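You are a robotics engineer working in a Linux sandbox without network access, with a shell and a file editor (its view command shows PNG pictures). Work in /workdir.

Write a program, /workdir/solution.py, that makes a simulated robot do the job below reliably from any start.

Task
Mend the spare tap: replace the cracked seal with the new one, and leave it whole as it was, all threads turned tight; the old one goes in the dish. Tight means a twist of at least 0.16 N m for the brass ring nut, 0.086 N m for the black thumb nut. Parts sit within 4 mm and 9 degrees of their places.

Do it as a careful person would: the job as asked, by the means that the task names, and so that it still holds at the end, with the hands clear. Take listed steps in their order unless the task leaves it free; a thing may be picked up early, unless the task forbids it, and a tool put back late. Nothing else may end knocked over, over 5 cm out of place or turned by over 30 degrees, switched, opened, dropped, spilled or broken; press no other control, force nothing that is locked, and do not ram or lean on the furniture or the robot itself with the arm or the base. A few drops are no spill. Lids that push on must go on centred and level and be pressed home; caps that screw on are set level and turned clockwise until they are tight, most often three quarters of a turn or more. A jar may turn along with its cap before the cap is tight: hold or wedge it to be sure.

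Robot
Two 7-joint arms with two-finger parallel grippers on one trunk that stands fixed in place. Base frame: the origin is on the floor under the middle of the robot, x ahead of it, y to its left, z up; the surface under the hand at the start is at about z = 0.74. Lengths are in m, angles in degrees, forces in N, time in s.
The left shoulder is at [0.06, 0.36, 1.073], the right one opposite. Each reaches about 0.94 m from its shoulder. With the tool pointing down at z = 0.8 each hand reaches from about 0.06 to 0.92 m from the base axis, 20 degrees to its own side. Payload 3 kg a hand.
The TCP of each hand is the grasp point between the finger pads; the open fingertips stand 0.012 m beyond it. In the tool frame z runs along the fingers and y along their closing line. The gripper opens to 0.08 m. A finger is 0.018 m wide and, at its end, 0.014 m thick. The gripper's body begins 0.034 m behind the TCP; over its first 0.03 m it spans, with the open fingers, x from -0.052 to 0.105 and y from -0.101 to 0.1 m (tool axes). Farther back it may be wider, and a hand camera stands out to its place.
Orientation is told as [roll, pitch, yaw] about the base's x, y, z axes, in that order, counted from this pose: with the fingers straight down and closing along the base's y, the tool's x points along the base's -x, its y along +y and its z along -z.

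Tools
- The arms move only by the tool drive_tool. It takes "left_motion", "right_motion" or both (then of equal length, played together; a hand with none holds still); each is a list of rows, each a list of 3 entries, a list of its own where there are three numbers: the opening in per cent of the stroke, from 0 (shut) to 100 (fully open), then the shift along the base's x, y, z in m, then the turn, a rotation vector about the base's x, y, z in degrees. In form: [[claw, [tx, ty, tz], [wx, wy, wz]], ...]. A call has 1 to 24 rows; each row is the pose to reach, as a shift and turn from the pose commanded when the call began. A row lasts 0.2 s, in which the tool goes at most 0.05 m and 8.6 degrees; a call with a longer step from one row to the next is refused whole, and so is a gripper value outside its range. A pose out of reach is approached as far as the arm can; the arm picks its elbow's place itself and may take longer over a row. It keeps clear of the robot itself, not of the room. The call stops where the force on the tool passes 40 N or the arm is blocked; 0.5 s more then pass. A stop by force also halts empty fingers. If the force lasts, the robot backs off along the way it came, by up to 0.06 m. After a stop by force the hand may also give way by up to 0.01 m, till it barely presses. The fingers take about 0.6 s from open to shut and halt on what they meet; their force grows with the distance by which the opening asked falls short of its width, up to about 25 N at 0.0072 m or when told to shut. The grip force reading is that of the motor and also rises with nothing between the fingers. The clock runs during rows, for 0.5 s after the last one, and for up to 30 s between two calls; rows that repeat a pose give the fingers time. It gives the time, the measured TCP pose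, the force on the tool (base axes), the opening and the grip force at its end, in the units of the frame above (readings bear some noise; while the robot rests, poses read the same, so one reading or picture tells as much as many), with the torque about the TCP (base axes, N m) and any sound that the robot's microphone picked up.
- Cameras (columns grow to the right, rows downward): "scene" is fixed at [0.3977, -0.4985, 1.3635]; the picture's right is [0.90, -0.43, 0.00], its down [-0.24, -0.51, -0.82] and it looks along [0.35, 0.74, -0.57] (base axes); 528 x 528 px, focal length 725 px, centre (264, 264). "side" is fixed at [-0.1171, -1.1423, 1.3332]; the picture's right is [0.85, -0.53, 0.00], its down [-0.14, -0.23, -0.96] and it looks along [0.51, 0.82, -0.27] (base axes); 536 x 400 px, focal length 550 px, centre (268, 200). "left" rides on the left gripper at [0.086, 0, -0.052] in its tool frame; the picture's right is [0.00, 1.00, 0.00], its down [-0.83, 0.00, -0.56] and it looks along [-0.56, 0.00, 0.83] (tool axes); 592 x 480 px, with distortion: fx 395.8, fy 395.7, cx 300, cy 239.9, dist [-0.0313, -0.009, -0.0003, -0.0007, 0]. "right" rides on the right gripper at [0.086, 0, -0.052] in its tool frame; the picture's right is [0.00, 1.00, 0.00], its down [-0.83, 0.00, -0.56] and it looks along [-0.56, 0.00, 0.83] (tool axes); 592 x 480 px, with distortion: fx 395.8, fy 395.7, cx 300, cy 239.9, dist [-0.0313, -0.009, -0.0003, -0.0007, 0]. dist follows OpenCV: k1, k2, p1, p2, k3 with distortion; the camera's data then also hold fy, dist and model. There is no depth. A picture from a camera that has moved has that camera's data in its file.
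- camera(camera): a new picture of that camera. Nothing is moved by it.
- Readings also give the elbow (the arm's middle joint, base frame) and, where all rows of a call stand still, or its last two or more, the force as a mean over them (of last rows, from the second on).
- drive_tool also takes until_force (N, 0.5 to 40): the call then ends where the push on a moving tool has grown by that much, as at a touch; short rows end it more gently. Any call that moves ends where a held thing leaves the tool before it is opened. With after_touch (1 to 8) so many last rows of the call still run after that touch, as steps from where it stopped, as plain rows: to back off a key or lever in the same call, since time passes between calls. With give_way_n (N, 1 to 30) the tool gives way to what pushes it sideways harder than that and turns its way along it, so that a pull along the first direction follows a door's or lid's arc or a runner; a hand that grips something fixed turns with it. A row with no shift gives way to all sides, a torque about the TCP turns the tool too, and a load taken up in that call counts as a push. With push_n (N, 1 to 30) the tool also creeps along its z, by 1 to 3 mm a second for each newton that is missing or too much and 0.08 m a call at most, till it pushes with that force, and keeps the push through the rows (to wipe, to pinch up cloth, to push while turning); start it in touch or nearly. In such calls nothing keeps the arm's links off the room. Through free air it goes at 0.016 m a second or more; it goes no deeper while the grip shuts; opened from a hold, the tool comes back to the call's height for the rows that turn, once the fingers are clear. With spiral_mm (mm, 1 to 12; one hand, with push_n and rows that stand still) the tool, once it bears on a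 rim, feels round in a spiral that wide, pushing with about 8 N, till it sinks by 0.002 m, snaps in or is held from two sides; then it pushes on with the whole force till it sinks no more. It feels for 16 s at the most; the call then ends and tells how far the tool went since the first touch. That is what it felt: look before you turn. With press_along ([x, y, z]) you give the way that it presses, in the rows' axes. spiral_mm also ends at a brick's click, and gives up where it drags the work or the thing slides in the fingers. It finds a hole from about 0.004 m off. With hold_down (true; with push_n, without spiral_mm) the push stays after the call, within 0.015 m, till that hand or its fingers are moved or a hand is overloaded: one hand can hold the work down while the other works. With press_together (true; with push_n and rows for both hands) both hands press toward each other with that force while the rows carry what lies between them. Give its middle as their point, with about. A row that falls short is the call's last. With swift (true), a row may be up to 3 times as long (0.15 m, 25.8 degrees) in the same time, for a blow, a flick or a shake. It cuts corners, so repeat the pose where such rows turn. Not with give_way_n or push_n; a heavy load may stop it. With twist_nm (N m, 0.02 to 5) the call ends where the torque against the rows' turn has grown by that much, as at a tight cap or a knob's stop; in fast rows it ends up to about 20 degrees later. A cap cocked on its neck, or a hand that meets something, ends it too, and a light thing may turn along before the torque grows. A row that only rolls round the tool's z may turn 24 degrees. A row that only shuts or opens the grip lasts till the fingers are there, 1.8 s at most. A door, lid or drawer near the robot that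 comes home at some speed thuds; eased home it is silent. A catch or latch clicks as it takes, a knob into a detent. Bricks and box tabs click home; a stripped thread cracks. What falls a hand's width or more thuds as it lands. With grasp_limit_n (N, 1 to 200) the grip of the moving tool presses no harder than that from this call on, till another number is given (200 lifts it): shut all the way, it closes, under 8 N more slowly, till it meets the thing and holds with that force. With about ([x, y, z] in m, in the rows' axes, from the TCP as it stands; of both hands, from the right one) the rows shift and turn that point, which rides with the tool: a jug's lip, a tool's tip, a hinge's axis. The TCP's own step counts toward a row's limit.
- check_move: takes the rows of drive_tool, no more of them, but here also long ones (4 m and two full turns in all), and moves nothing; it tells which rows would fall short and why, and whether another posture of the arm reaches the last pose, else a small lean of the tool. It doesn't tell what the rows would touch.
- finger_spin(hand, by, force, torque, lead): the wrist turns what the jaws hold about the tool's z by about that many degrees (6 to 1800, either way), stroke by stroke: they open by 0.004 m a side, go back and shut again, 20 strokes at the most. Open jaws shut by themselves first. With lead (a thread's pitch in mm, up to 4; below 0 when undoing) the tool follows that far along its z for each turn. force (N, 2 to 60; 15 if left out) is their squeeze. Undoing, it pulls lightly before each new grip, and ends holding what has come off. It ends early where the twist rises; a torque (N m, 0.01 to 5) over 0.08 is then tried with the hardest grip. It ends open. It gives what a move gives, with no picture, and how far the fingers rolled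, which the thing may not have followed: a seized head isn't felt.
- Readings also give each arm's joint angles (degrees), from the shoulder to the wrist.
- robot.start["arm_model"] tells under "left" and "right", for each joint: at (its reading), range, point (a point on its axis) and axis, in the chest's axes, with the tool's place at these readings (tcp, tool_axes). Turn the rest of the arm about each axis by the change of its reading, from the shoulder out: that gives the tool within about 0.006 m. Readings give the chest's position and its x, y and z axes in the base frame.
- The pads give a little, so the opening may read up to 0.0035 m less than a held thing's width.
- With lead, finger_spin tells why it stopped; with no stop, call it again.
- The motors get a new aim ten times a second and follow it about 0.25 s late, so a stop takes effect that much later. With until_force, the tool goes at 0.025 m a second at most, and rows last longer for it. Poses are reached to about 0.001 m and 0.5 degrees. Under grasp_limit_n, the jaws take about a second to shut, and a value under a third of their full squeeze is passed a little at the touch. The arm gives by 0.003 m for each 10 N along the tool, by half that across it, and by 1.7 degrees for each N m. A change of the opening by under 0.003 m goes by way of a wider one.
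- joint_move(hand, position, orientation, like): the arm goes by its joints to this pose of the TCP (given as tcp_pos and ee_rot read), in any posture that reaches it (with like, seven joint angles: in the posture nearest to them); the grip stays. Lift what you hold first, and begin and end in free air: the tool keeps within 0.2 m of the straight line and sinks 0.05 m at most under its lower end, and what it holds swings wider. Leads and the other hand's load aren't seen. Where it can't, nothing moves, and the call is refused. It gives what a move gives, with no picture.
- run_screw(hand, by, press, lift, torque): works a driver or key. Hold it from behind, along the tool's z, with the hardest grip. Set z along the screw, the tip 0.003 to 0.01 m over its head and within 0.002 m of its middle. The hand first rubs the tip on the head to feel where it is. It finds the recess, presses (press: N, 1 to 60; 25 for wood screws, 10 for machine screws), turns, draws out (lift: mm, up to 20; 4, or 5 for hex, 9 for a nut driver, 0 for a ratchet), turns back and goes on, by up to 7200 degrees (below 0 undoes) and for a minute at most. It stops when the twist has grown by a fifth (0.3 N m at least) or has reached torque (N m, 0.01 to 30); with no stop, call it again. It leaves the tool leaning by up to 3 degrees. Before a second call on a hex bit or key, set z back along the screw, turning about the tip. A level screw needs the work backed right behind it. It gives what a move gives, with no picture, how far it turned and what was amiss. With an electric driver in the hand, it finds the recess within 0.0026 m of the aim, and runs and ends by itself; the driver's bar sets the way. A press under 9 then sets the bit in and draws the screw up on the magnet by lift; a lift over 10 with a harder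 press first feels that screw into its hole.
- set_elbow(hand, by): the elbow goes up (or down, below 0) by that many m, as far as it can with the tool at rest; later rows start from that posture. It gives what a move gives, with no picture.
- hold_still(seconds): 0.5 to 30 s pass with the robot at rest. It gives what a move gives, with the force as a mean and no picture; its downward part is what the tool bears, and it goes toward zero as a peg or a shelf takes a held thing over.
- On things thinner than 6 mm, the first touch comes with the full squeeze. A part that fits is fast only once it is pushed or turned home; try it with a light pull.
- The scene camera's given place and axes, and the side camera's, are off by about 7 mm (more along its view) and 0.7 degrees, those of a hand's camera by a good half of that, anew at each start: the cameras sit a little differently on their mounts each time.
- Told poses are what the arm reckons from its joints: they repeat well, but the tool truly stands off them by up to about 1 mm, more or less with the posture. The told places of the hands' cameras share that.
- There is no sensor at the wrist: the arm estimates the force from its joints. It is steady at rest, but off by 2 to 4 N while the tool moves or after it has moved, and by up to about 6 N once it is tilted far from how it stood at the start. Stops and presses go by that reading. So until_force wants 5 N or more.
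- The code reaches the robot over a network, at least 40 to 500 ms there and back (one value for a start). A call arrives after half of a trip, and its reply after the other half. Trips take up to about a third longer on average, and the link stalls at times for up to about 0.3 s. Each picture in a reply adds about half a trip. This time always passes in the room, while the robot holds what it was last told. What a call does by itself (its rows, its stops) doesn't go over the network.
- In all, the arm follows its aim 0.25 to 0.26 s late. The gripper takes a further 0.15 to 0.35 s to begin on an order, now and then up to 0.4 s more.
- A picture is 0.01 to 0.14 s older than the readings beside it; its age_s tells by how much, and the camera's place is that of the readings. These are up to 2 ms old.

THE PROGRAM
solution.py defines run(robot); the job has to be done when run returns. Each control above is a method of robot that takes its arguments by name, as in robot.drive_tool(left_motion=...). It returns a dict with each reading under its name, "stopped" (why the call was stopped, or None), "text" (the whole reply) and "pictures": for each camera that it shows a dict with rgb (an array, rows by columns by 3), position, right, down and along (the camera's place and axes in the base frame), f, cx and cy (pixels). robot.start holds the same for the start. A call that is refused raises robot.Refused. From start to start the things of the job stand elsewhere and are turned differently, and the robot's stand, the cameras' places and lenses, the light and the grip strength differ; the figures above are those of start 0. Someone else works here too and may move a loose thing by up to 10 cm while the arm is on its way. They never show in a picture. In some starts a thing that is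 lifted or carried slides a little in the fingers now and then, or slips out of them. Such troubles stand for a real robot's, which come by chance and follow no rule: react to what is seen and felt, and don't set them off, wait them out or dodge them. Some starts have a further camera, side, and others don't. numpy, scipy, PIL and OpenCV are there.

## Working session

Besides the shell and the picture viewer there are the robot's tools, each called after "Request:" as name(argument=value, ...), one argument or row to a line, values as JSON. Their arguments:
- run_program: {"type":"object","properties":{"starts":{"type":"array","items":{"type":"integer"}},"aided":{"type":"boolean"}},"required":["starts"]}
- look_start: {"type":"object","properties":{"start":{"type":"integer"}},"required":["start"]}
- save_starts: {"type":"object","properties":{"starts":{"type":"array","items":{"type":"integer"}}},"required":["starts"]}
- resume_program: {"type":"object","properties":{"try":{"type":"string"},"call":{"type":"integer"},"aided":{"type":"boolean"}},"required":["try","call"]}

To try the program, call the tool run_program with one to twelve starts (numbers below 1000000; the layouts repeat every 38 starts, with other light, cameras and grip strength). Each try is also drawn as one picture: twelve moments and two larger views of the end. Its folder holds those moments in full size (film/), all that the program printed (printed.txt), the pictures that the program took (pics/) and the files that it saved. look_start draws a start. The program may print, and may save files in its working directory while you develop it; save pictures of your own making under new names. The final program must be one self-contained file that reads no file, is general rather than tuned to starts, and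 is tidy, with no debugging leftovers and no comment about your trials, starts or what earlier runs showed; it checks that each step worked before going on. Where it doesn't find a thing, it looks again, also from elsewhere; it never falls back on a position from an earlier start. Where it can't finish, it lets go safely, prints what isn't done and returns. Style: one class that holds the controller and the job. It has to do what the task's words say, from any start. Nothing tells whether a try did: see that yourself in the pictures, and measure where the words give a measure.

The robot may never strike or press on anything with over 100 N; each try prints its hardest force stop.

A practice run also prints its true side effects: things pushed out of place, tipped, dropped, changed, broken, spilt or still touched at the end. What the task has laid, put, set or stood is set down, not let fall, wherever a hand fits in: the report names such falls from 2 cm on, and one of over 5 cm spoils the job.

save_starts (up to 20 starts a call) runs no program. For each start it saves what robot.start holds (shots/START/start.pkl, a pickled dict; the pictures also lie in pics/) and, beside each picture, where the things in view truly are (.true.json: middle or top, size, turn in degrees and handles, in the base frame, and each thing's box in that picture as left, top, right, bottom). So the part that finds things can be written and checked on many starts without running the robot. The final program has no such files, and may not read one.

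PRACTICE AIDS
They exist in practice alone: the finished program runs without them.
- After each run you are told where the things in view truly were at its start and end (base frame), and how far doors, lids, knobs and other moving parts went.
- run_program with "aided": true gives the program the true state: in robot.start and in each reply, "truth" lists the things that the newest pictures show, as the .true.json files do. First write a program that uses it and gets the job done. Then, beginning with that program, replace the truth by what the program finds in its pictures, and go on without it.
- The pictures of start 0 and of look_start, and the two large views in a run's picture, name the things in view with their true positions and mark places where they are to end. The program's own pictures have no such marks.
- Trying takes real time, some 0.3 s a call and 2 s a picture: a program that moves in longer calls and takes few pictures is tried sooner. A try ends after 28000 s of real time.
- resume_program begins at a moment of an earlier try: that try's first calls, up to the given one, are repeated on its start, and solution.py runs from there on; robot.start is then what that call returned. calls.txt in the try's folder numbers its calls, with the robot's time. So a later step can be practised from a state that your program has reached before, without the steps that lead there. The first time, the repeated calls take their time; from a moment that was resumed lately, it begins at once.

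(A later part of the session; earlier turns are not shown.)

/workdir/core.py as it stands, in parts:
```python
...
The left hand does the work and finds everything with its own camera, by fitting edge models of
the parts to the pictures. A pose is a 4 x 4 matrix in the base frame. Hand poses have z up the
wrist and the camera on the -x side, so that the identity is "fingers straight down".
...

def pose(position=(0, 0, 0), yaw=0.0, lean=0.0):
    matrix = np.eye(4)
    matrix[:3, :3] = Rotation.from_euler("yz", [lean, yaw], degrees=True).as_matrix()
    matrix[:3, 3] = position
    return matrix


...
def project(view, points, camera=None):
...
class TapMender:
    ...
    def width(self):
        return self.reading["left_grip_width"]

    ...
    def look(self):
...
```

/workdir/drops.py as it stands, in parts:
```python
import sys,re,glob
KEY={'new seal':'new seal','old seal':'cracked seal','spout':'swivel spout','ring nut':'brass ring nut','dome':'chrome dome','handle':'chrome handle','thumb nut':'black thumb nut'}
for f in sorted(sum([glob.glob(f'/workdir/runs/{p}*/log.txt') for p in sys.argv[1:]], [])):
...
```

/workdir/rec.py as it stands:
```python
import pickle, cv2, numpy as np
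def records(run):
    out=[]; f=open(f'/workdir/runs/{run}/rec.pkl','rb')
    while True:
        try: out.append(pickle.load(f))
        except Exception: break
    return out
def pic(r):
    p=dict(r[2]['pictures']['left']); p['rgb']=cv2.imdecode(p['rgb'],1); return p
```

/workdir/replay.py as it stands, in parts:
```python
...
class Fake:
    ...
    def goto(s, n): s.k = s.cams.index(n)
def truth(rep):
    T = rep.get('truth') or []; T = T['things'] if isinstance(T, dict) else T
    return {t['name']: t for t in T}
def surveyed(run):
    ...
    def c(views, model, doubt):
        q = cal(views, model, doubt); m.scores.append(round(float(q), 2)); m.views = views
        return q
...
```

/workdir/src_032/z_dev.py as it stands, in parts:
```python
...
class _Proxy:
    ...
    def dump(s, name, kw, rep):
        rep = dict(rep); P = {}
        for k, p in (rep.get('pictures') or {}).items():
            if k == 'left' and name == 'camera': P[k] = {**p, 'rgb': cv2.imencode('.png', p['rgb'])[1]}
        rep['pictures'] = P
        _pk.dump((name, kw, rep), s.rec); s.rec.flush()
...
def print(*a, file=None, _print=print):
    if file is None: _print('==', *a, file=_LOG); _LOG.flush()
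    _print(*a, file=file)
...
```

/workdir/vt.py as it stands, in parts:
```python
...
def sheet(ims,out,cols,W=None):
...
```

```bash
cd /workdir && cat > t19.py <<'E'
from replay import *
from core import *
from vt import draw,sheet
import re
ims=[]; V=[]
for run in ['034_start103','034_start111','034_start107','034_start106']:
    m=surveyed(run); R=m.robot.R; k=0
    for n in m.robot.cams[12:]:
        T=truth(R[n][2]).get('black thumb nut')
        if not T or T['centre'][2]>0.83: continue
        cam=np.array(R[n][2]['pictures']['left']['position']); c=np.array(T['centre'])
        if np.linalg.norm(cam-c)>0.26 or R[n][2]['left_grip_width']<0.022: continue
        m.robot.goto(n); v=m.look(); v.rgb=pic(R[n])['rgb']; uv=project(v,c[None])[0]
        if not(50<uv[0]<540 and 50<uv[1]<340): continue
        V.append((v,T,m.tap,m.grey))
        if k<4:
            x,y=uv.astype(int); im=cv2.resize(v.rgb[y-50:y+50,x-50:x+50,::-1],None,fx=3,fy=3,interpolation=cv2.INTER_CUBIC); im=(255*(im/255.)**0.6).astype(np.uint8)
            cv2.putText(im,f"{run[9:]} #{n} t{T['tilt']}",(3,14),0,0.5,(0,255,255),1); ims.append(im)
        k+=1
pickle.dump(V,open('tv.pkl','wb')); print(len(V))
sheet(ims,'tmp.png',5,300)
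E
sed -i '1i import pickle' t19.py; python3 t19.py
```

```text
Traceback (most recent call last):
  File "/workdir/t19.py", line 13, in <module>
    if np.linalg.norm(cam-c)>0.26 or R[n][2]['left_grip_width']<0.022: continue
                                     ~~~~~~~^^^^^^^^^^^^^^^^^^^
KeyError: 'left_grip_width'
```

View /workdir/tmp.png

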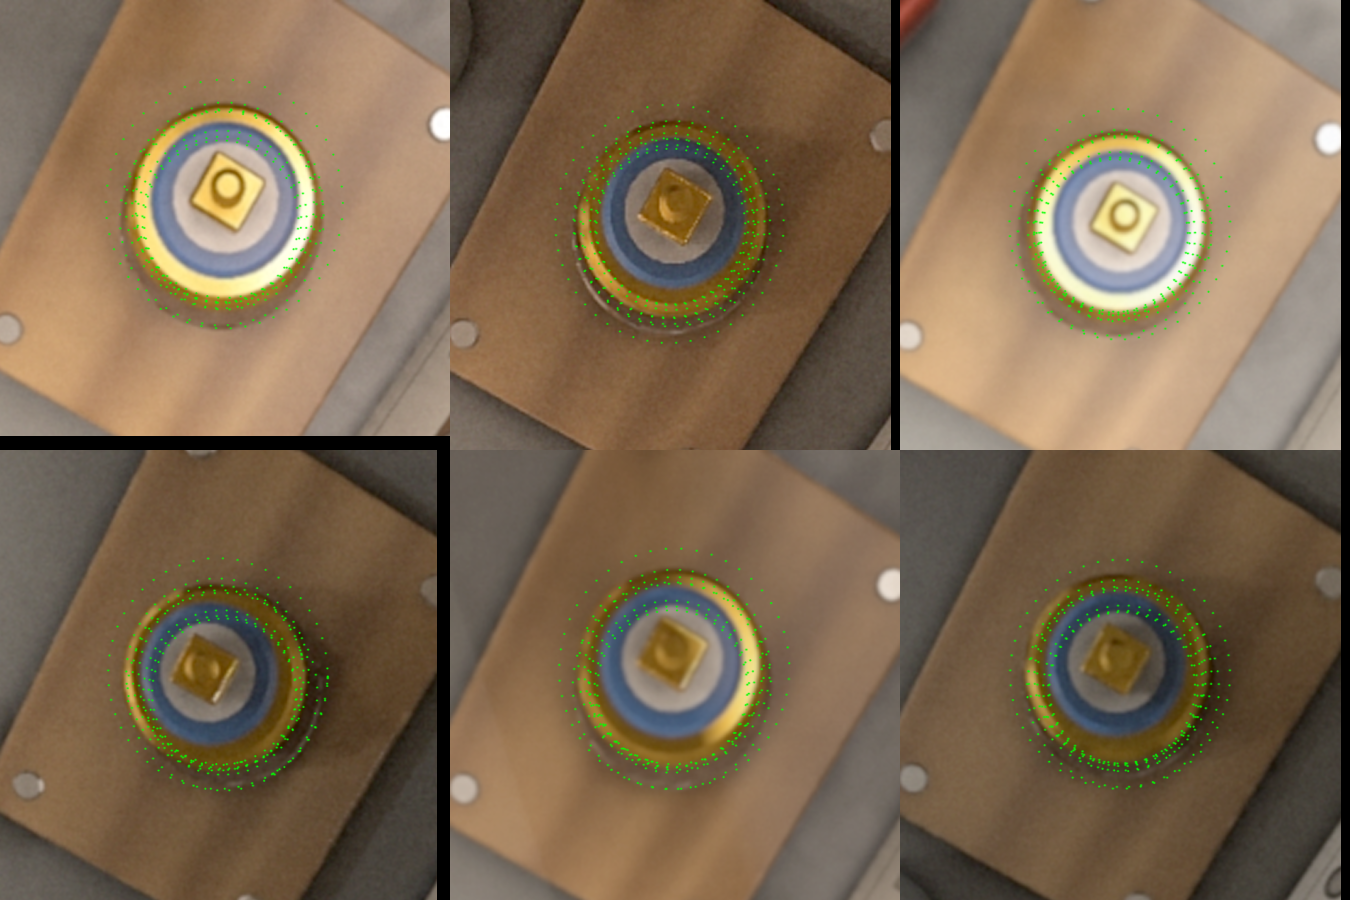

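```bash
cd /workdir && ls && cat mk.sh && wc -l src/*.py && cat src/a_geom.py
```

```text
a.pkl
a.txt
b.pkl
b.txt
base.py
base2.py
cal.pkl
cal1.pkl
core.py
corr1.npy
drops.py
e1.py
e10.py
e11.py
e12.py
e13.py
e14.py
e15.py
e16.py
e17.py
e18.py
e19.py
e2.py
e3.py
e4.py
e5.py
e6.py
e7.py
e8.py
e9.py
geo.py
hv.pkl
kin.py
lg.sh
m.png
mapv.py
mk.sh
mont.py
o1.txt
o2.txt
pics
rec.py
replay.py
rot.py
runs
scores.py
shots
solution.py
src
src_030
src_032
start0
sub.py
summ.py
t1.py
t10.py
t11.py
t12.py
t13.py
t14.py
t15.py
t16.py
t17.py
t18.py
t19.py
t2.py
t3.py
t4.py
t5.py
t6.py
t7.py
t8.py
t9.py
tmp.png
v
vt.py
#!/bin/bash
cd /workdir
cat src/a_geom.py src/b_models.py src/c_job.py > core.py
if [ "$1" = final ]; then cp core.py solution.py; else cat core.py src/z_dev.py $1 > solution.py; fi
python3 -m pyflakes core.py 2>/dev/null; python3 -c "import core"
  333 src/a_geom.py
  129 src/b_models.py
  955 src/c_job.py
   12 src/y_exp.py
   31 src/y_stress.py
    5 src/y_survey.py
   63 src/z_dev.py
 1528 total
"""Mends the spare tap: takes it apart, swaps the seal and builds it up again.

The left hand does the work and finds everything with its own camera, by fitting edge models of
the parts to the pictures. A pose is a 4 x 4 matrix in the base frame. Hand poses have z up the
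wrist and the camera on the -x side, so that the identity is "fingers straight down".
"""
from types import SimpleNamespace

import cv2
import numpy as np
from scipy.optimize import least_squares
from scipy.spatial import cKDTree
from scipy.spatial.transform import Rotation

MM = 0.001
UP = np.array([0.0, 0.0, 1.0])


# ---------------------------------------------------------------- poses

def pose(position=(0, 0, 0), yaw=0.0, lean=0.0):
    matrix = np.eye(4)
    matrix[:3, :3] = Rotation.from_euler("yz", [lean, yaw], degrees=True).as_matrix()
    matrix[:3, 3] = position
    return matrix


def nudged(matrix, step):
    """The pose shifted by step[:3] (m) and turned about its origin by step[3:] (rad)."""
    result = matrix.copy()
    result[:3, 3] += step[:3]
    result[:3, :3] = cv2.Rodrigues(np.asarray(step[3:], float))[0] @ matrix[:3, :3]
    return result


def raised(matrix, by):
    return nudged(matrix, [0, 0, by, 0, 0, 0])


def placed(matrix, points):
    return np.asarray(points, float) @ matrix[:3, :3].T + matrix[:3, 3]


def yaw_of(matrix):
    """The turn about the vertical, counted within the span that the left wrist can roll through."""
    return wrapped(np.degrees(np.arctan2(-matrix[0, 1], matrix[1, 1])) + 50) - 50


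def tilt_of(matrix):
    return np.degrees(np.arccos(np.clip(matrix[2, 2], -1, 1)))


def heading(degrees):
    angle = np.radians(degrees)
    return np.stack([np.cos(angle), np.sin(angle), np.zeros_like(angle)], -1)


def wrapped(degrees, period=360.0):
    return (degrees + period / 2) % period - period / 2


def unit(vectors):
    return vectors / (np.linalg.norm(vectors, axis=-1, keepdims=True) + 1e-12)


def rotation_between(start, end):
    return Rotation.from_matrix(end[:3, :3] @ start[:3, :3].T).as_rotvec(degrees=True)


def gap(first, second):
    """Distance (mm) and angle (degrees) between two poses."""
    return np.linalg.norm(first[:3, 3] - second[:3, 3]) / MM, np.linalg.norm(rotation_between(first, second))


def course(start, end, stride=0.04, swing=8.0):
    """Poses from start to end, at most stride (m) and swing (degrees) apart."""
    ends = np.array([[*p[:3, 3], yaw_of(p), *rotation_between(pose(), pose(yaw=-yaw_of(p)) @ p)] for p in (start, end)])
    change = ends[1] - ends[0]
    count = int(max(np.linalg.norm(change[:3]) / stride, np.linalg.norm(change[3:]) / swing)) + 1
    return [pose(row[:3], row[3]) @ nudged(pose(), [0, 0, 0, *np.radians(row[4:])])
            for row in np.linspace(*ends, count + 1)[1:]]


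# ---------------------------------------------------------------- edge models
# A model has one row per edge point: place, tangent, the normals of the two faces that meet
# there, and whether the edge is sharp (else it shows only as an outline). Sizes are in mm.

def circle(radius, height, x=0.0, y=0.0, count=48):
    return radius * heading(np.arange(count) * 360.0 / count) + [x, y, height]


def polygon(corners, height, spacing=2.5):
    corners = np.array([(x, y, height) for x, y in corners], float)
    sides = zip(corners, np.roll(corners, -1, 0))
    return np.vstack([np.linspace(a, b, max(1, round(np.linalg.norm(b - a) / spacing)), endpoint=False)
                      for a, b in sides])


def rectangle(length, width, height, x=0.0, corner=0.0, spacing=2.5):
    turns = np.linspace(0, 90, 4) if corner else [0]
    corners = [(x + sx * (length / 2 - corner), sy * (width / 2 - corner)) + corner * heading(start + turn)[:2]
               for start, sx, sy in ((0, 1, 1), (90, -1, 1), (180, -1, -1), (270, 1, -1)) for turn in turns]
    return polygon(corners, height, spacing)


def loft(*loops, rims=True):
    """Edges of the surface through anticlockwise loops, given up the outside and in over the top."""
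    loops = np.array(loops) * MM
    along = np.roll(loops, -1, 1) - loops
    middle = loops + along / 2
    faces = unit(np.cross(along[:-1] + along[1:], np.diff(middle, axis=0)))
    top, sharp = np.tile(UP, (loops.shape[1], 1)), np.ones((loops.shape[1], 1))
    bore = len(faces) and loops[-1, 0, 2] < loops[-2, 0, 2]
    beside = [faces[0] if len(faces) else top, *faces, faces[-1] if bore else top]
    rows = [np.hstack([middle[k], unit(along[k]), beside[k], beside[k + 1], sharp])
            for k in range(len(loops) if rims else 0)]
    for lower, upper, face in zip(loops, loops[1:], faces):
        before = np.roll(face, 1, 0)
        crease = np.sum(face * before, 1, keepdims=True) < 0.75
        count = int(np.linalg.norm(upper[0] - lower[0]) / (2.5 * MM))
        rows += [np.hstack([lower + (upper - lower) * (k + 0.5) / count, unit(upper - lower), face, before, crease])
                 for k in range(count)]
    return np.vstack(rows)


def lathe(*profile):
    return loft(*[circle(radius, height) for radius, height in profile])


def pipe(radius, *course):
    """Outline of a pipe whose middle runs through these (x, z) points."""
    rows = []
    for a, b in zip(course, course[1:]):
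        a, b = np.array([a[0], 0.0, a[1]]), np.array([b[0], 0.0, b[1]])
        section = circle(radius, 0, count=32) @ np.array([np.cross([0, 1, 0], unit(b - a)), [0, 1, 0], unit(b - a)])
        rows.append(loft(a + section, b + section, rims=False))
    return np.vstack(rows)


def visible(model, where, eye):
    """Places and tangents of the model's edges that face an eye."""
    sight = (eye - where[:3, 3]) @ where[:3, :3] - model[:, :3]
    first, second = (np.sum(sight * model[:, k:k + 3], 1) > 0 for k in (6, 9))
    shown = model[np.where(model[:, 12] > 0, first | second, first ^ second)]
    return shown[:, :3], shown[:, 3:6]


# ---------------------------------------------------------------- pictures

def make_view(picture):
    """A picture with its camera and the gradients of its brightness and colour."""
    told = np.eye(4)
    told[:3, :3] = Rotation.from_matrix(np.array([picture[k] for k in ("right", "down", "along")]).T).as_matrix()
    told[:3, 3] = picture["position"]
    logs = np.log(cv2.GaussianBlur(picture["rgb"].astype(np.float32), (0, 0), 0.8) + 16)
    colour = logs @ np.float32([[0.33, 0.5, 0.25], [0.34, 0, -0.5], [0.33, -0.5, 0.25]])
    slopes = np.dstack([cv2.Scharr(colour, -1, 1, 0), cv2.Scharr(colour, -1, 0, 1)]) / 32
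    grain = float(np.percentile(np.linalg.norm(slopes, axis=2), 25))
    return SimpleNamespace(told=told, camera=told, colour=colour, slopes=slopes, faint=max(0.008, 2.5 * grain),
                           focal=np.array([picture["f"], picture.get("fy", picture["f"])]),
                           centre=np.array([picture["cx"], picture["cy"]]),
                           lens=picture.get("dist", np.zeros(5)), clear=np.ones(colour.shape[:2], np.float32))


def project(view, points, camera=None):
    camera = view.camera if camera is None else camera
    local = (points - camera[:3, 3]) @ camera[:3, :3]
    x, y = np.moveaxis(np.clip(local[..., :2] / np.maximum(local[..., 2:], 1e-6), -1.2, 1.2), -1, 0)
    k1, k2, p1, p2, k3 = view.lens
    r = x * x + y * y
    gain = 1 + r * (k1 + r * (k2 + r * k3))
    bent = [x * gain + 2 * p1 * x * y + p2 * (r + 2 * x * x), y * gain + p1 * (r + 2 * y * y) + 2 * p2 * x * y]
    return np.stack(bent, -1) * view.focal + view.centre


def sample(image, pixels):
    pixels = np.asarray(pixels, np.float32)
    if image.ndim == 3 and image.shape[2] > 4:
        return np.concatenate([sample(np.ascontiguousarray(half), pixels) for half in np.dsplit(image, 2)], -1)
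    if pixels.ndim == 2:
        return sample(image, pixels[None])[0]
    return cv2.remap(image, pixels[..., 0], pixels[..., 1], cv2.INTER_LINEAR)


def crossings(view, pixels, normals, reach):
    """Strength and offset of the picture's edges that cross each normal within reach pixels."""
    offsets = np.arange(-reach - 1, reach + 2, dtype=float)
    line = pixels[:, None] + offsets[:, None] * normals[:, None]
    slopes = sample(view.slopes, line)
    nx, ny = normals[:, :1, None], normals[:, 1:, None]
    across = np.linalg.norm(slopes[..., :3] * nx + slopes[..., 3:] * ny, axis=2)
    along = np.linalg.norm(slopes[..., 3:] * nx - slopes[..., :3] * ny, axis=2)
    before, here, after = across[:, :-2], across[:, 1:-1], across[:, 2:]
    peak = (here > before) & (here >= after)
    strength = peak * here ** 2 / (here ** 2 + view.faint ** 2 + 9 * along[:, 1:-1] ** 2)
    shift = np.clip(0.5 * (after - before) / np.maximum(2 * here - before - after, 1e-9), -0.5, 0.5)
    return strength * sample(view.clear, line[:, 1:-1]), offsets[1:-1] + shift


def align(views, model, state, spread, search=True):
    """Fit a model to the views' edges; gives the unknowns and the share of edges that are met.

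    state(unknowns) gives the model's pose and each view's camera. The unknowns start at zero and
    are expected within their spread.
    """
    spread, found = np.asarray(spread, float), np.zeros(len(spread))
    random = np.random.default_rng(0)
    for stage, blur in enumerate((2.0, 1.5, 1.0, 0.8)):
        states = [state(found + step) for step in np.vstack([0 * spread, np.diag(spread * 0.01)])]
        lines, in_view = [], 0.0
        for k, view in enumerate(views):
            where, camera = states[0][0], states[0][1][k]
            points, tangents = visible(model, where, camera[:3, 3])
            pixels = project(view, placed(where, points), camera)
            inside = sample(view.clear, pixels) > 0.99
            in_view = max(in_view, inside.mean())
            if inside.sum() >= 8:
                points, tangents, pixels = points[inside], tangents[inside], pixels[inside]
                ahead = project(view, placed(where, points + tangents * 1e-4), camera)
                normals = unit(ahead - pixels) @ [[0, 1], [-1, 0]]
                moves = [np.sum((project(view, placed(w, points), c[k]) - pixels) * normals, 1) for w, c in states[1:]]
                lines.append((view, pixels, normals, np.array(moves).T * 100))
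        if not lines:
            return found, 0.0
        jacobian = np.vstack([line[3] for line in lines])
        wide = search and stage < 2
        scale = (1.0, 0.3)[stage] if wide else 0.0
        reach = int(np.clip(2.2 * scale * np.percentile(np.linalg.norm(jacobian, axis=1), 90), 5, 45))
        strength, offset = (np.vstack(part) for part in zip(*[crossings(*line[:3], reach) for line in lines]))
        prior = found / spread
        guesses = np.zeros((1, len(spread)))
        if wide:
            guesses = best_guesses(strength, jacobian, prior, scale, blur, random)
        step, share, _ = max((settle(strength, offset, jacobian, prior, guess, blur) for guess in guesses),
                             key=lambda result: result[2])
        found = found + step * spread
    return found, share * min(1.0, in_view / 0.7)


def best_guesses(strength, jacobian, prior, scale, blur, random):
    """A few promising steps, from random trials that close in on the best ones."""
    reach = strength.shape[1] // 2
    offsets = np.arange(-reach, reach + 1)
    table = np.max(strength[:, None, :] * np.exp(-0.5 * ((offsets[:, None] - offsets) / blur) ** 2), axis=2)
    rows = np.arange(len(table))
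    whiten = np.linalg.cholesky(np.linalg.inv(jacobian.T @ jacobian / len(table) / (2 * blur) ** 2
                                              + np.eye(len(prior)) / (0.5 * scale) ** 2))

    def worth(steps):
        columns = np.clip(np.rint(steps @ jacobian.T).astype(int) + reach, 0, 2 * reach)
        return table[rows, columns].mean(1) - 0.004 * np.sum((steps + prior) ** 2, 1)

    steps = random.normal(size=(1500, len(prior))) * scale * random.uniform(0.2, 1.0, (1500, 1))
    steps = steps[np.argsort(-worth(steps))[:24]]
    for size in (1.0, 0.7, 0.5):
        trials = steps[:, None] + random.normal(size=(len(steps), 24, len(prior))) @ whiten.T * size
        trials[:, 0] = steps
        steps = trials[np.arange(len(steps)), worth(trials.reshape(-1, len(prior))).reshape(len(steps), -1).argmax(1)]
    return steps[np.argsort(-worth(steps))[:5]]


def settle(strength, offset, jacobian, prior, step, blur):
    """Robust least squares from a step to the nearest edges."""
    for _ in range(8):
        pull = strength * np.exp(-0.5 * ((offset - (jacobian @ step)[:, None]) / blur) ** 2)
        weight = pull.max(1)
        target = np.sum(pull ** 2 * offset, 1) / (np.sum(pull ** 2, 1) + 1e-12)
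        weighted = jacobian.T * weight / (2 * blur) ** 2
        step = np.linalg.solve(weighted @ jacobian + np.eye(len(step)), weighted @ target - prior)
    return step, weight.mean(), weight.mean() - 0.004 * np.sum((step + prior) ** 2)


def fit(views, model, guess, spread, search=True):
    """The model's pose near a guess; spread is in mm and degrees for the six freedoms."""
    spread = np.r_[np.array(spread[:3]) * MM, np.radians(spread[3:])]
    free = np.eye(6)[:, spread > 0]
    cameras = [view.camera for view in views]
    found, share = align(views, model, lambda x: (nudged(guess, free @ x), cameras), spread[spread > 0], search)
    return nudged(guess, free @ found), share


def best(fits):
    return max(fits, key=lambda result: result[1])


def scan(view, model, centre, radius, yaws, count):
    """Likely poses of a model that stands upright within radius of centre, best first."""
    cell = 1.25 * MM
    level = model[(np.abs(model[:, 5]) < 0.1) & (model[:, 12] > 0) & (np.maximum(model[:, 8], model[:, 11]) > 0.9)]
    level = level[level[:, 2] > level[:, 2].max() - 3.5 * MM]
    height = level[:, 2].mean()
    half = int(np.abs(level[:, :2]).max() * 1.42 / cell) + 2
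    steps = np.arange(-half - int(radius / cell), half + int(radius / cell) + 1) * cell
    grid = np.stack([*np.meshgrid(steps, steps, indexing="ij"), np.full((len(steps),) * 2, height)], -1) + centre
    pixels = project(view, grid)
    flat = sample(cv2.GaussianBlur(view.colour, (0, 0), 0.7), pixels)
    gx, gy = cv2.Scharr(flat, -1, 0, 1) / 32, cv2.Scharr(flat, -1, 1, 0) / 32
    gain = cv2.erode(sample(view.clear, pixels), np.ones((5, 5))) / (np.sum(gx * gx + gy * gy, 2) + 4 * view.faint ** 2)
    field = [np.sum(gy * gy - gx * gx, 2) * gain, np.sum(-2 * gx * gy, 2) * gain]
    scores, turns = np.full(gain.shape, -1.0), np.zeros(gain.shape)
    for yaw in yaws:
        cells = tuple(np.rint(placed(pose(yaw=yaw), level[:, :3])[:, :2] / cell).astype(int).T + half)
        doubled = 2 * (np.arctan2(level[:, 4], level[:, 3]) + np.radians(yaw))
        score = 0
        for channel, weights in zip(field, (np.cos(doubled), np.sin(doubled))):
            kernel = np.zeros((2 * half + 1,) * 2, np.float32)
            np.add.at(kernel, cells, weights / len(level))
            score = score + cv2.filter2D(channel, -1, kernel, borderType=cv2.BORDER_CONSTANT)
        turns[score > scores] = yaw
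        scores = np.maximum(scores, score)
    scores[np.linalg.norm(grid[..., :2] - centre[:2], axis=2) > radius] = -1
    peaks = np.argwhere((scores == cv2.dilate(scores, np.ones((7, 7)))) & (scores > 0.15))
    peaks = peaks[np.argsort(-scores[tuple(peaks.T)])[:count]]
    return [pose(grid[i, j] - height * UP, turns[i, j]) for i, j in peaks]


def table_spot(view, height):
    """Where the middle of the picture meets a level surface."""
    eye, along = view.camera[:3, 3], view.camera[:3, 2]
    return eye + along * (height - eye[2]) / along[2]


def bare_table(view, grey):
    """Mask of the picture's largest smooth patch that has the table's hue."""
    smooth = cv2.GaussianBlur(view.colour, (0, 0), 1.5)
    slope = np.linalg.norm(np.dstack([cv2.Scharr(smooth, -1, 1, 0), cv2.Scharr(smooth, -1, 0, 1)]), axis=2) / 32
    plain = (slope < 0.022) & (np.linalg.norm(smooth[..., 1:] - grey, axis=2) < 0.075) & (view.clear > 0)
    return largest_patch(cv2.morphologyEx(plain.astype(np.uint8), cv2.MORPH_OPEN, np.ones((5, 5)))).astype(np.float32)


def largest_patch(mask):
    _, labels, sizes, _ = cv2.connectedComponentsWithStats(mask, connectivity=4)
    return mask * (labels == np.argmax(np.r_[0, sizes[1:, cv2.CC_STAT_AREA]]))
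```

```bash
cd /workdir && cat src/b_models.py
```

```text
# ---------------------------------------------------------------- the tap, its parts and the hand

PLATE = np.vstack([loft(rectangle(99.4, 129.4, 0.5, spacing=4), rectangle(99.4, 129.4, 15.3, spacing=4))]
                  + [loft(circle(3.9, 17, x, y, 16)) for x in (-38, 38) for y in (-53, 53)])
POST = np.vstack([lathe((18, 96.3), (16, 98.3)), lathe((13.2, 98.5), (13.2, 105.7), (11.2, 107.7)),
                  lathe((8.7, 107.7), (8.7, 112))])
DISH_RIM = rectangle(99.4, 84.4, 20, corner=12, spacing=4)
DISH = loft(DISH_RIM * [0.945, 0.935, 0.075], DISH_RIM, DISH_RIM * [0.945, 0.935, 1.1])
SEAL = lathe((25, 0), (25, 9), (20.8, 9), (19.6, 7.7), (19.6, 1.2))
TUBE = pipe(8.1, (26, 23), (45, 23), (90, 57), (125, 57), (140, 45), (140, 1))
SPOUT = np.vstack([lathe((25, 0), (25, 45.5), (24.5, 46), (20.8, 46), (19.6, 44.8), (19.6, 1.2)), TUBE])
HEXAGON = 26 * heading(np.arange(6) * 60.0)[:, :2]
RING = np.vstack([loft(polygon(HEXAGON, 0), polygon(HEXAGON, 12)), lathe((18, 12), (18, 0))])
DOME = np.vstack([lathe((23.7, 0), (23.7, 7.7)), lathe((13.5, 12.5), (13.5, 1)),
                  loft(circle(23.7, 7.7), circle(22, 10.3), circle(19, 12.3), rims=False)])
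LEVER = np.vstack([loft(rectangle(68, 15.7, 2.3, x=47.7), rectangle(68, 15.7, 7, x=47.7)),
                   loft(rectangle(65.5, 11.6, 9, x=46.7))])
HANDLE = np.vstack([lathe((14.3, 0), (14.3, 11), (13.6, 12)), loft(rectangle(9.7, 9.7, 12, spacing=1.5)), LEVER])
THUMB = lathe((10.5, 0.3), (10.5, 12.5), (9, 14))

# A seal sits too deep on the post for an upright hand, so the hand leans beside the post.
LEAN_YAW = 120.0


def grip(place, width, yaw=0.0, lean=0.0, spare=16.0):
    """A way to hold a part: the hand's pose in its frame, the widths held and open, and a round part's usual turn."""
    return SimpleNamespace(hand=pose(np.array(place) * MM, yaw, lean), width=width * MM, open=(width + spare) * MM,
                           stance=LEAN_YAW if lean > 35 else LEAN_YAW - 180)


def leaning(place, width, yaws=(0,), spare=12.0):
    """Upright and leaning grips at a place of a part, to get it out of a tight spot."""
    return [grip(np.add(place, (0, 0, 3 * bool(lean))), width, yaw, lean, spare)
            for lean in (0, 18, -18, 30, -30) for yaw in yaws]


def thing(model, turn, arm=None, score=0.33, **details):
    """A thing that looks the same after a turn by so many degrees (0: after any turn).

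    Its arm, if it has one, shows which way it points; a fit must reach its score to count.
    Parts of the tap have, in mm above the table: seat, the height of their underside when home;
    mouth, the heights between which they find their way onto the post; rest, how far they slide down.
    grips[0] is the grip for work on the tap, the others serve to shift a part on the table.
    """
    return SimpleNamespace(model=model, turn=turn, arm=arm, score=score, **details)


RIM_GRIP = grip((0, 21.5, 14), 7.0, spare=9)
SEAL_GRIPS = [grip((5, 0, 16), 48.7, lean=50), *leaning((0, 0, 14), 48.7, spare=16),
              *leaning((0, 21.5, 14), 7.0, (0, 180), 9)]
SPOUT_GRIPS = [grip((55, 0, 32), 16.8, spare=22), *leaning((55, 0, 32), 16.8, (0, 180)),
               *leaning((41, 0, 24), 16.8, (0, 180)), *leaning((21.5, 0, 46), 7.0, (90, -90))]
RING_GRIPS = [grip((0, 0, 14), 44.5, spare=22), *leaning((0, 0, 14), 44.5), *leaning((0, 19, 14), 6.5, (0, 180), 9)]
DOME_GRIPS = [grip((0, 0, 14), 46.2), *leaning((0, 0, 14), 46.2), *leaning((0, 16.8, 14), 13.0, (0, 180), 6)]
HANDLE_GRIPS = [grip((0, 0, 14), 27.2, yaw=180), *leaning((0, 0, 14), 27.2, (0, 180, 30, -30, 150, -150)),
                *leaning((35, 0, 14), 15.0, (0, 180)), *leaning((65, 0, 14), 15.0, (0, 180))]
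THUMB_GRIPS = [grip((0, 0, 14.5), 20.0), *leaning((0, 0, 14.5), 20.0)]
THINGS = {
    "plate": thing(PLATE, 180),
    "dish": thing(DISH, 180),
    "old seal": thing(SEAL, 0, seat=31, mouth=(88, 82.5), rest=31, grips=SEAL_GRIPS),
    "new seal": thing(SEAL, 0, seat=31, mouth=(88, 82.5), rest=31, grips=SEAL_GRIPS),
    "spout": thing(SPOUT, 360, TUBE, seat=40, mouth=(88, 82), rest=40, grips=SPOUT_GRIPS),
    "ring nut": thing(RING, 60, seat=86, mouth=(100, 94.5), rest=95, grips=RING_GRIPS, pitch=1.5, twist=0.3),
    "dome": thing(DOME, 0, score=0.37, seat=98, mouth=(108, 102), rest=98, grips=DOME_GRIPS),
    "handle": thing(HANDLE, 360, LEVER, score=0.3, seat=112, mouth=(124.5, 118), rest=112.5, grips=HANDLE_GRIPS),
    "thumb nut": thing(THUMB, 0, score=0.42, seat=124, mouth=(135, 129.5), rest=130, grips=THUMB_GRIPS,
                       pitch=1.0, twist=0.16),
}
# The coloured things: the way in which their colour differs from the table's, and points that show it.
HUES = {"plate": ((1, 0), circle(42, 16)), "dish": ((0.8, 0.6), DISH_RIM * [0.9, 0.9, 0.5]),
        "new seal": ((-1, 0), np.vstack([circle(22.8, 9), circle(22.8, 5)]))}
STACK = ["thumb nut", "handle", "dome", "ring nut", "spout"]
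NUTS = ("thumb nut", "ring nut")
PLATE_TOP = 15.5 * MM
DISH_FLOOR = 4 * MM
STUD_TOP = 133.5 * MM
THUMB_TOP = 138 * MM
FINGERTIP = 12 * MM


def block(xs, ys, zs):
    """Points on the faces of a box, given by its bounds in mm."""
    axes = [np.linspace(low, high, int((high - low) / 9) + 2) for low, high in (xs, ys, zs)]
    points = np.stack(np.meshgrid(*axes), -1).reshape(-1, 3)
    return points[((points == points.min(0)) | (points == points.max(0))).any(1)] * MM


HAND_BODY = np.vstack([block((-20, 20), (-101, 101), (34, 70)), block((-32, 32), (-101, 101), (70, 110)),
                       block((20, 52), (-45, 45), (44, 110)), block((-106, -20), (-24, 24), (48, 90)),
                       block((-45, 45), (-45, 45), (110, 190))])
CAMERA_EDGE = np.array([-106, 0, 34]) * MM
FINGER = np.vstack([block((-9, 9), (0, 14), (-12, 6)), block((-10, 10), (4, 26), (6, 20)),
                    block((-12, 12), (10, 38), (20, 34))])


def fingers(opening):
    return [(FINGER + [0, opening / 2, 0]) * [1, side, 1] for side in (1, -1)]


def hand_points(opening):
    return np.vstack([HAND_BODY, *fingers(opening)])


# ---------------------------------------------------------------- room on the bench

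CELL = 3 * MM
MAP_CORNER = np.array([0.0, -0.6])
MAP_SIZE = 500


def cells(points):
    indices = np.clip(((points[..., :2] - MAP_CORNER) / CELL).astype(int), 0, MAP_SIZE - 1)
    return indices[..., 0], indices[..., 1]


def relief(points):
    """Height maps of the points, grown by one to seven cells."""
    heights = np.full((MAP_SIZE, MAP_SIZE), -9, np.float32)
    np.maximum.at(heights, cells(points), points[:, 2])
    discs = [cv2.getStructuringElement(cv2.MORPH_ELLIPSE, (2 * k + 1,) * 2) for k in range(1, 8)]
    return np.dstack([cv2.dilate(heights, disc) + (k + 1) * CELL for k, disc in enumerate(discs)])


def room(maps, points):
    """How far a body of points keeps clear of a relief; takes many bodies at once."""
    return (points[..., 2:].astype(np.float32) > maps[cells(points)]).all(-2).sum(-1) * CELL
```

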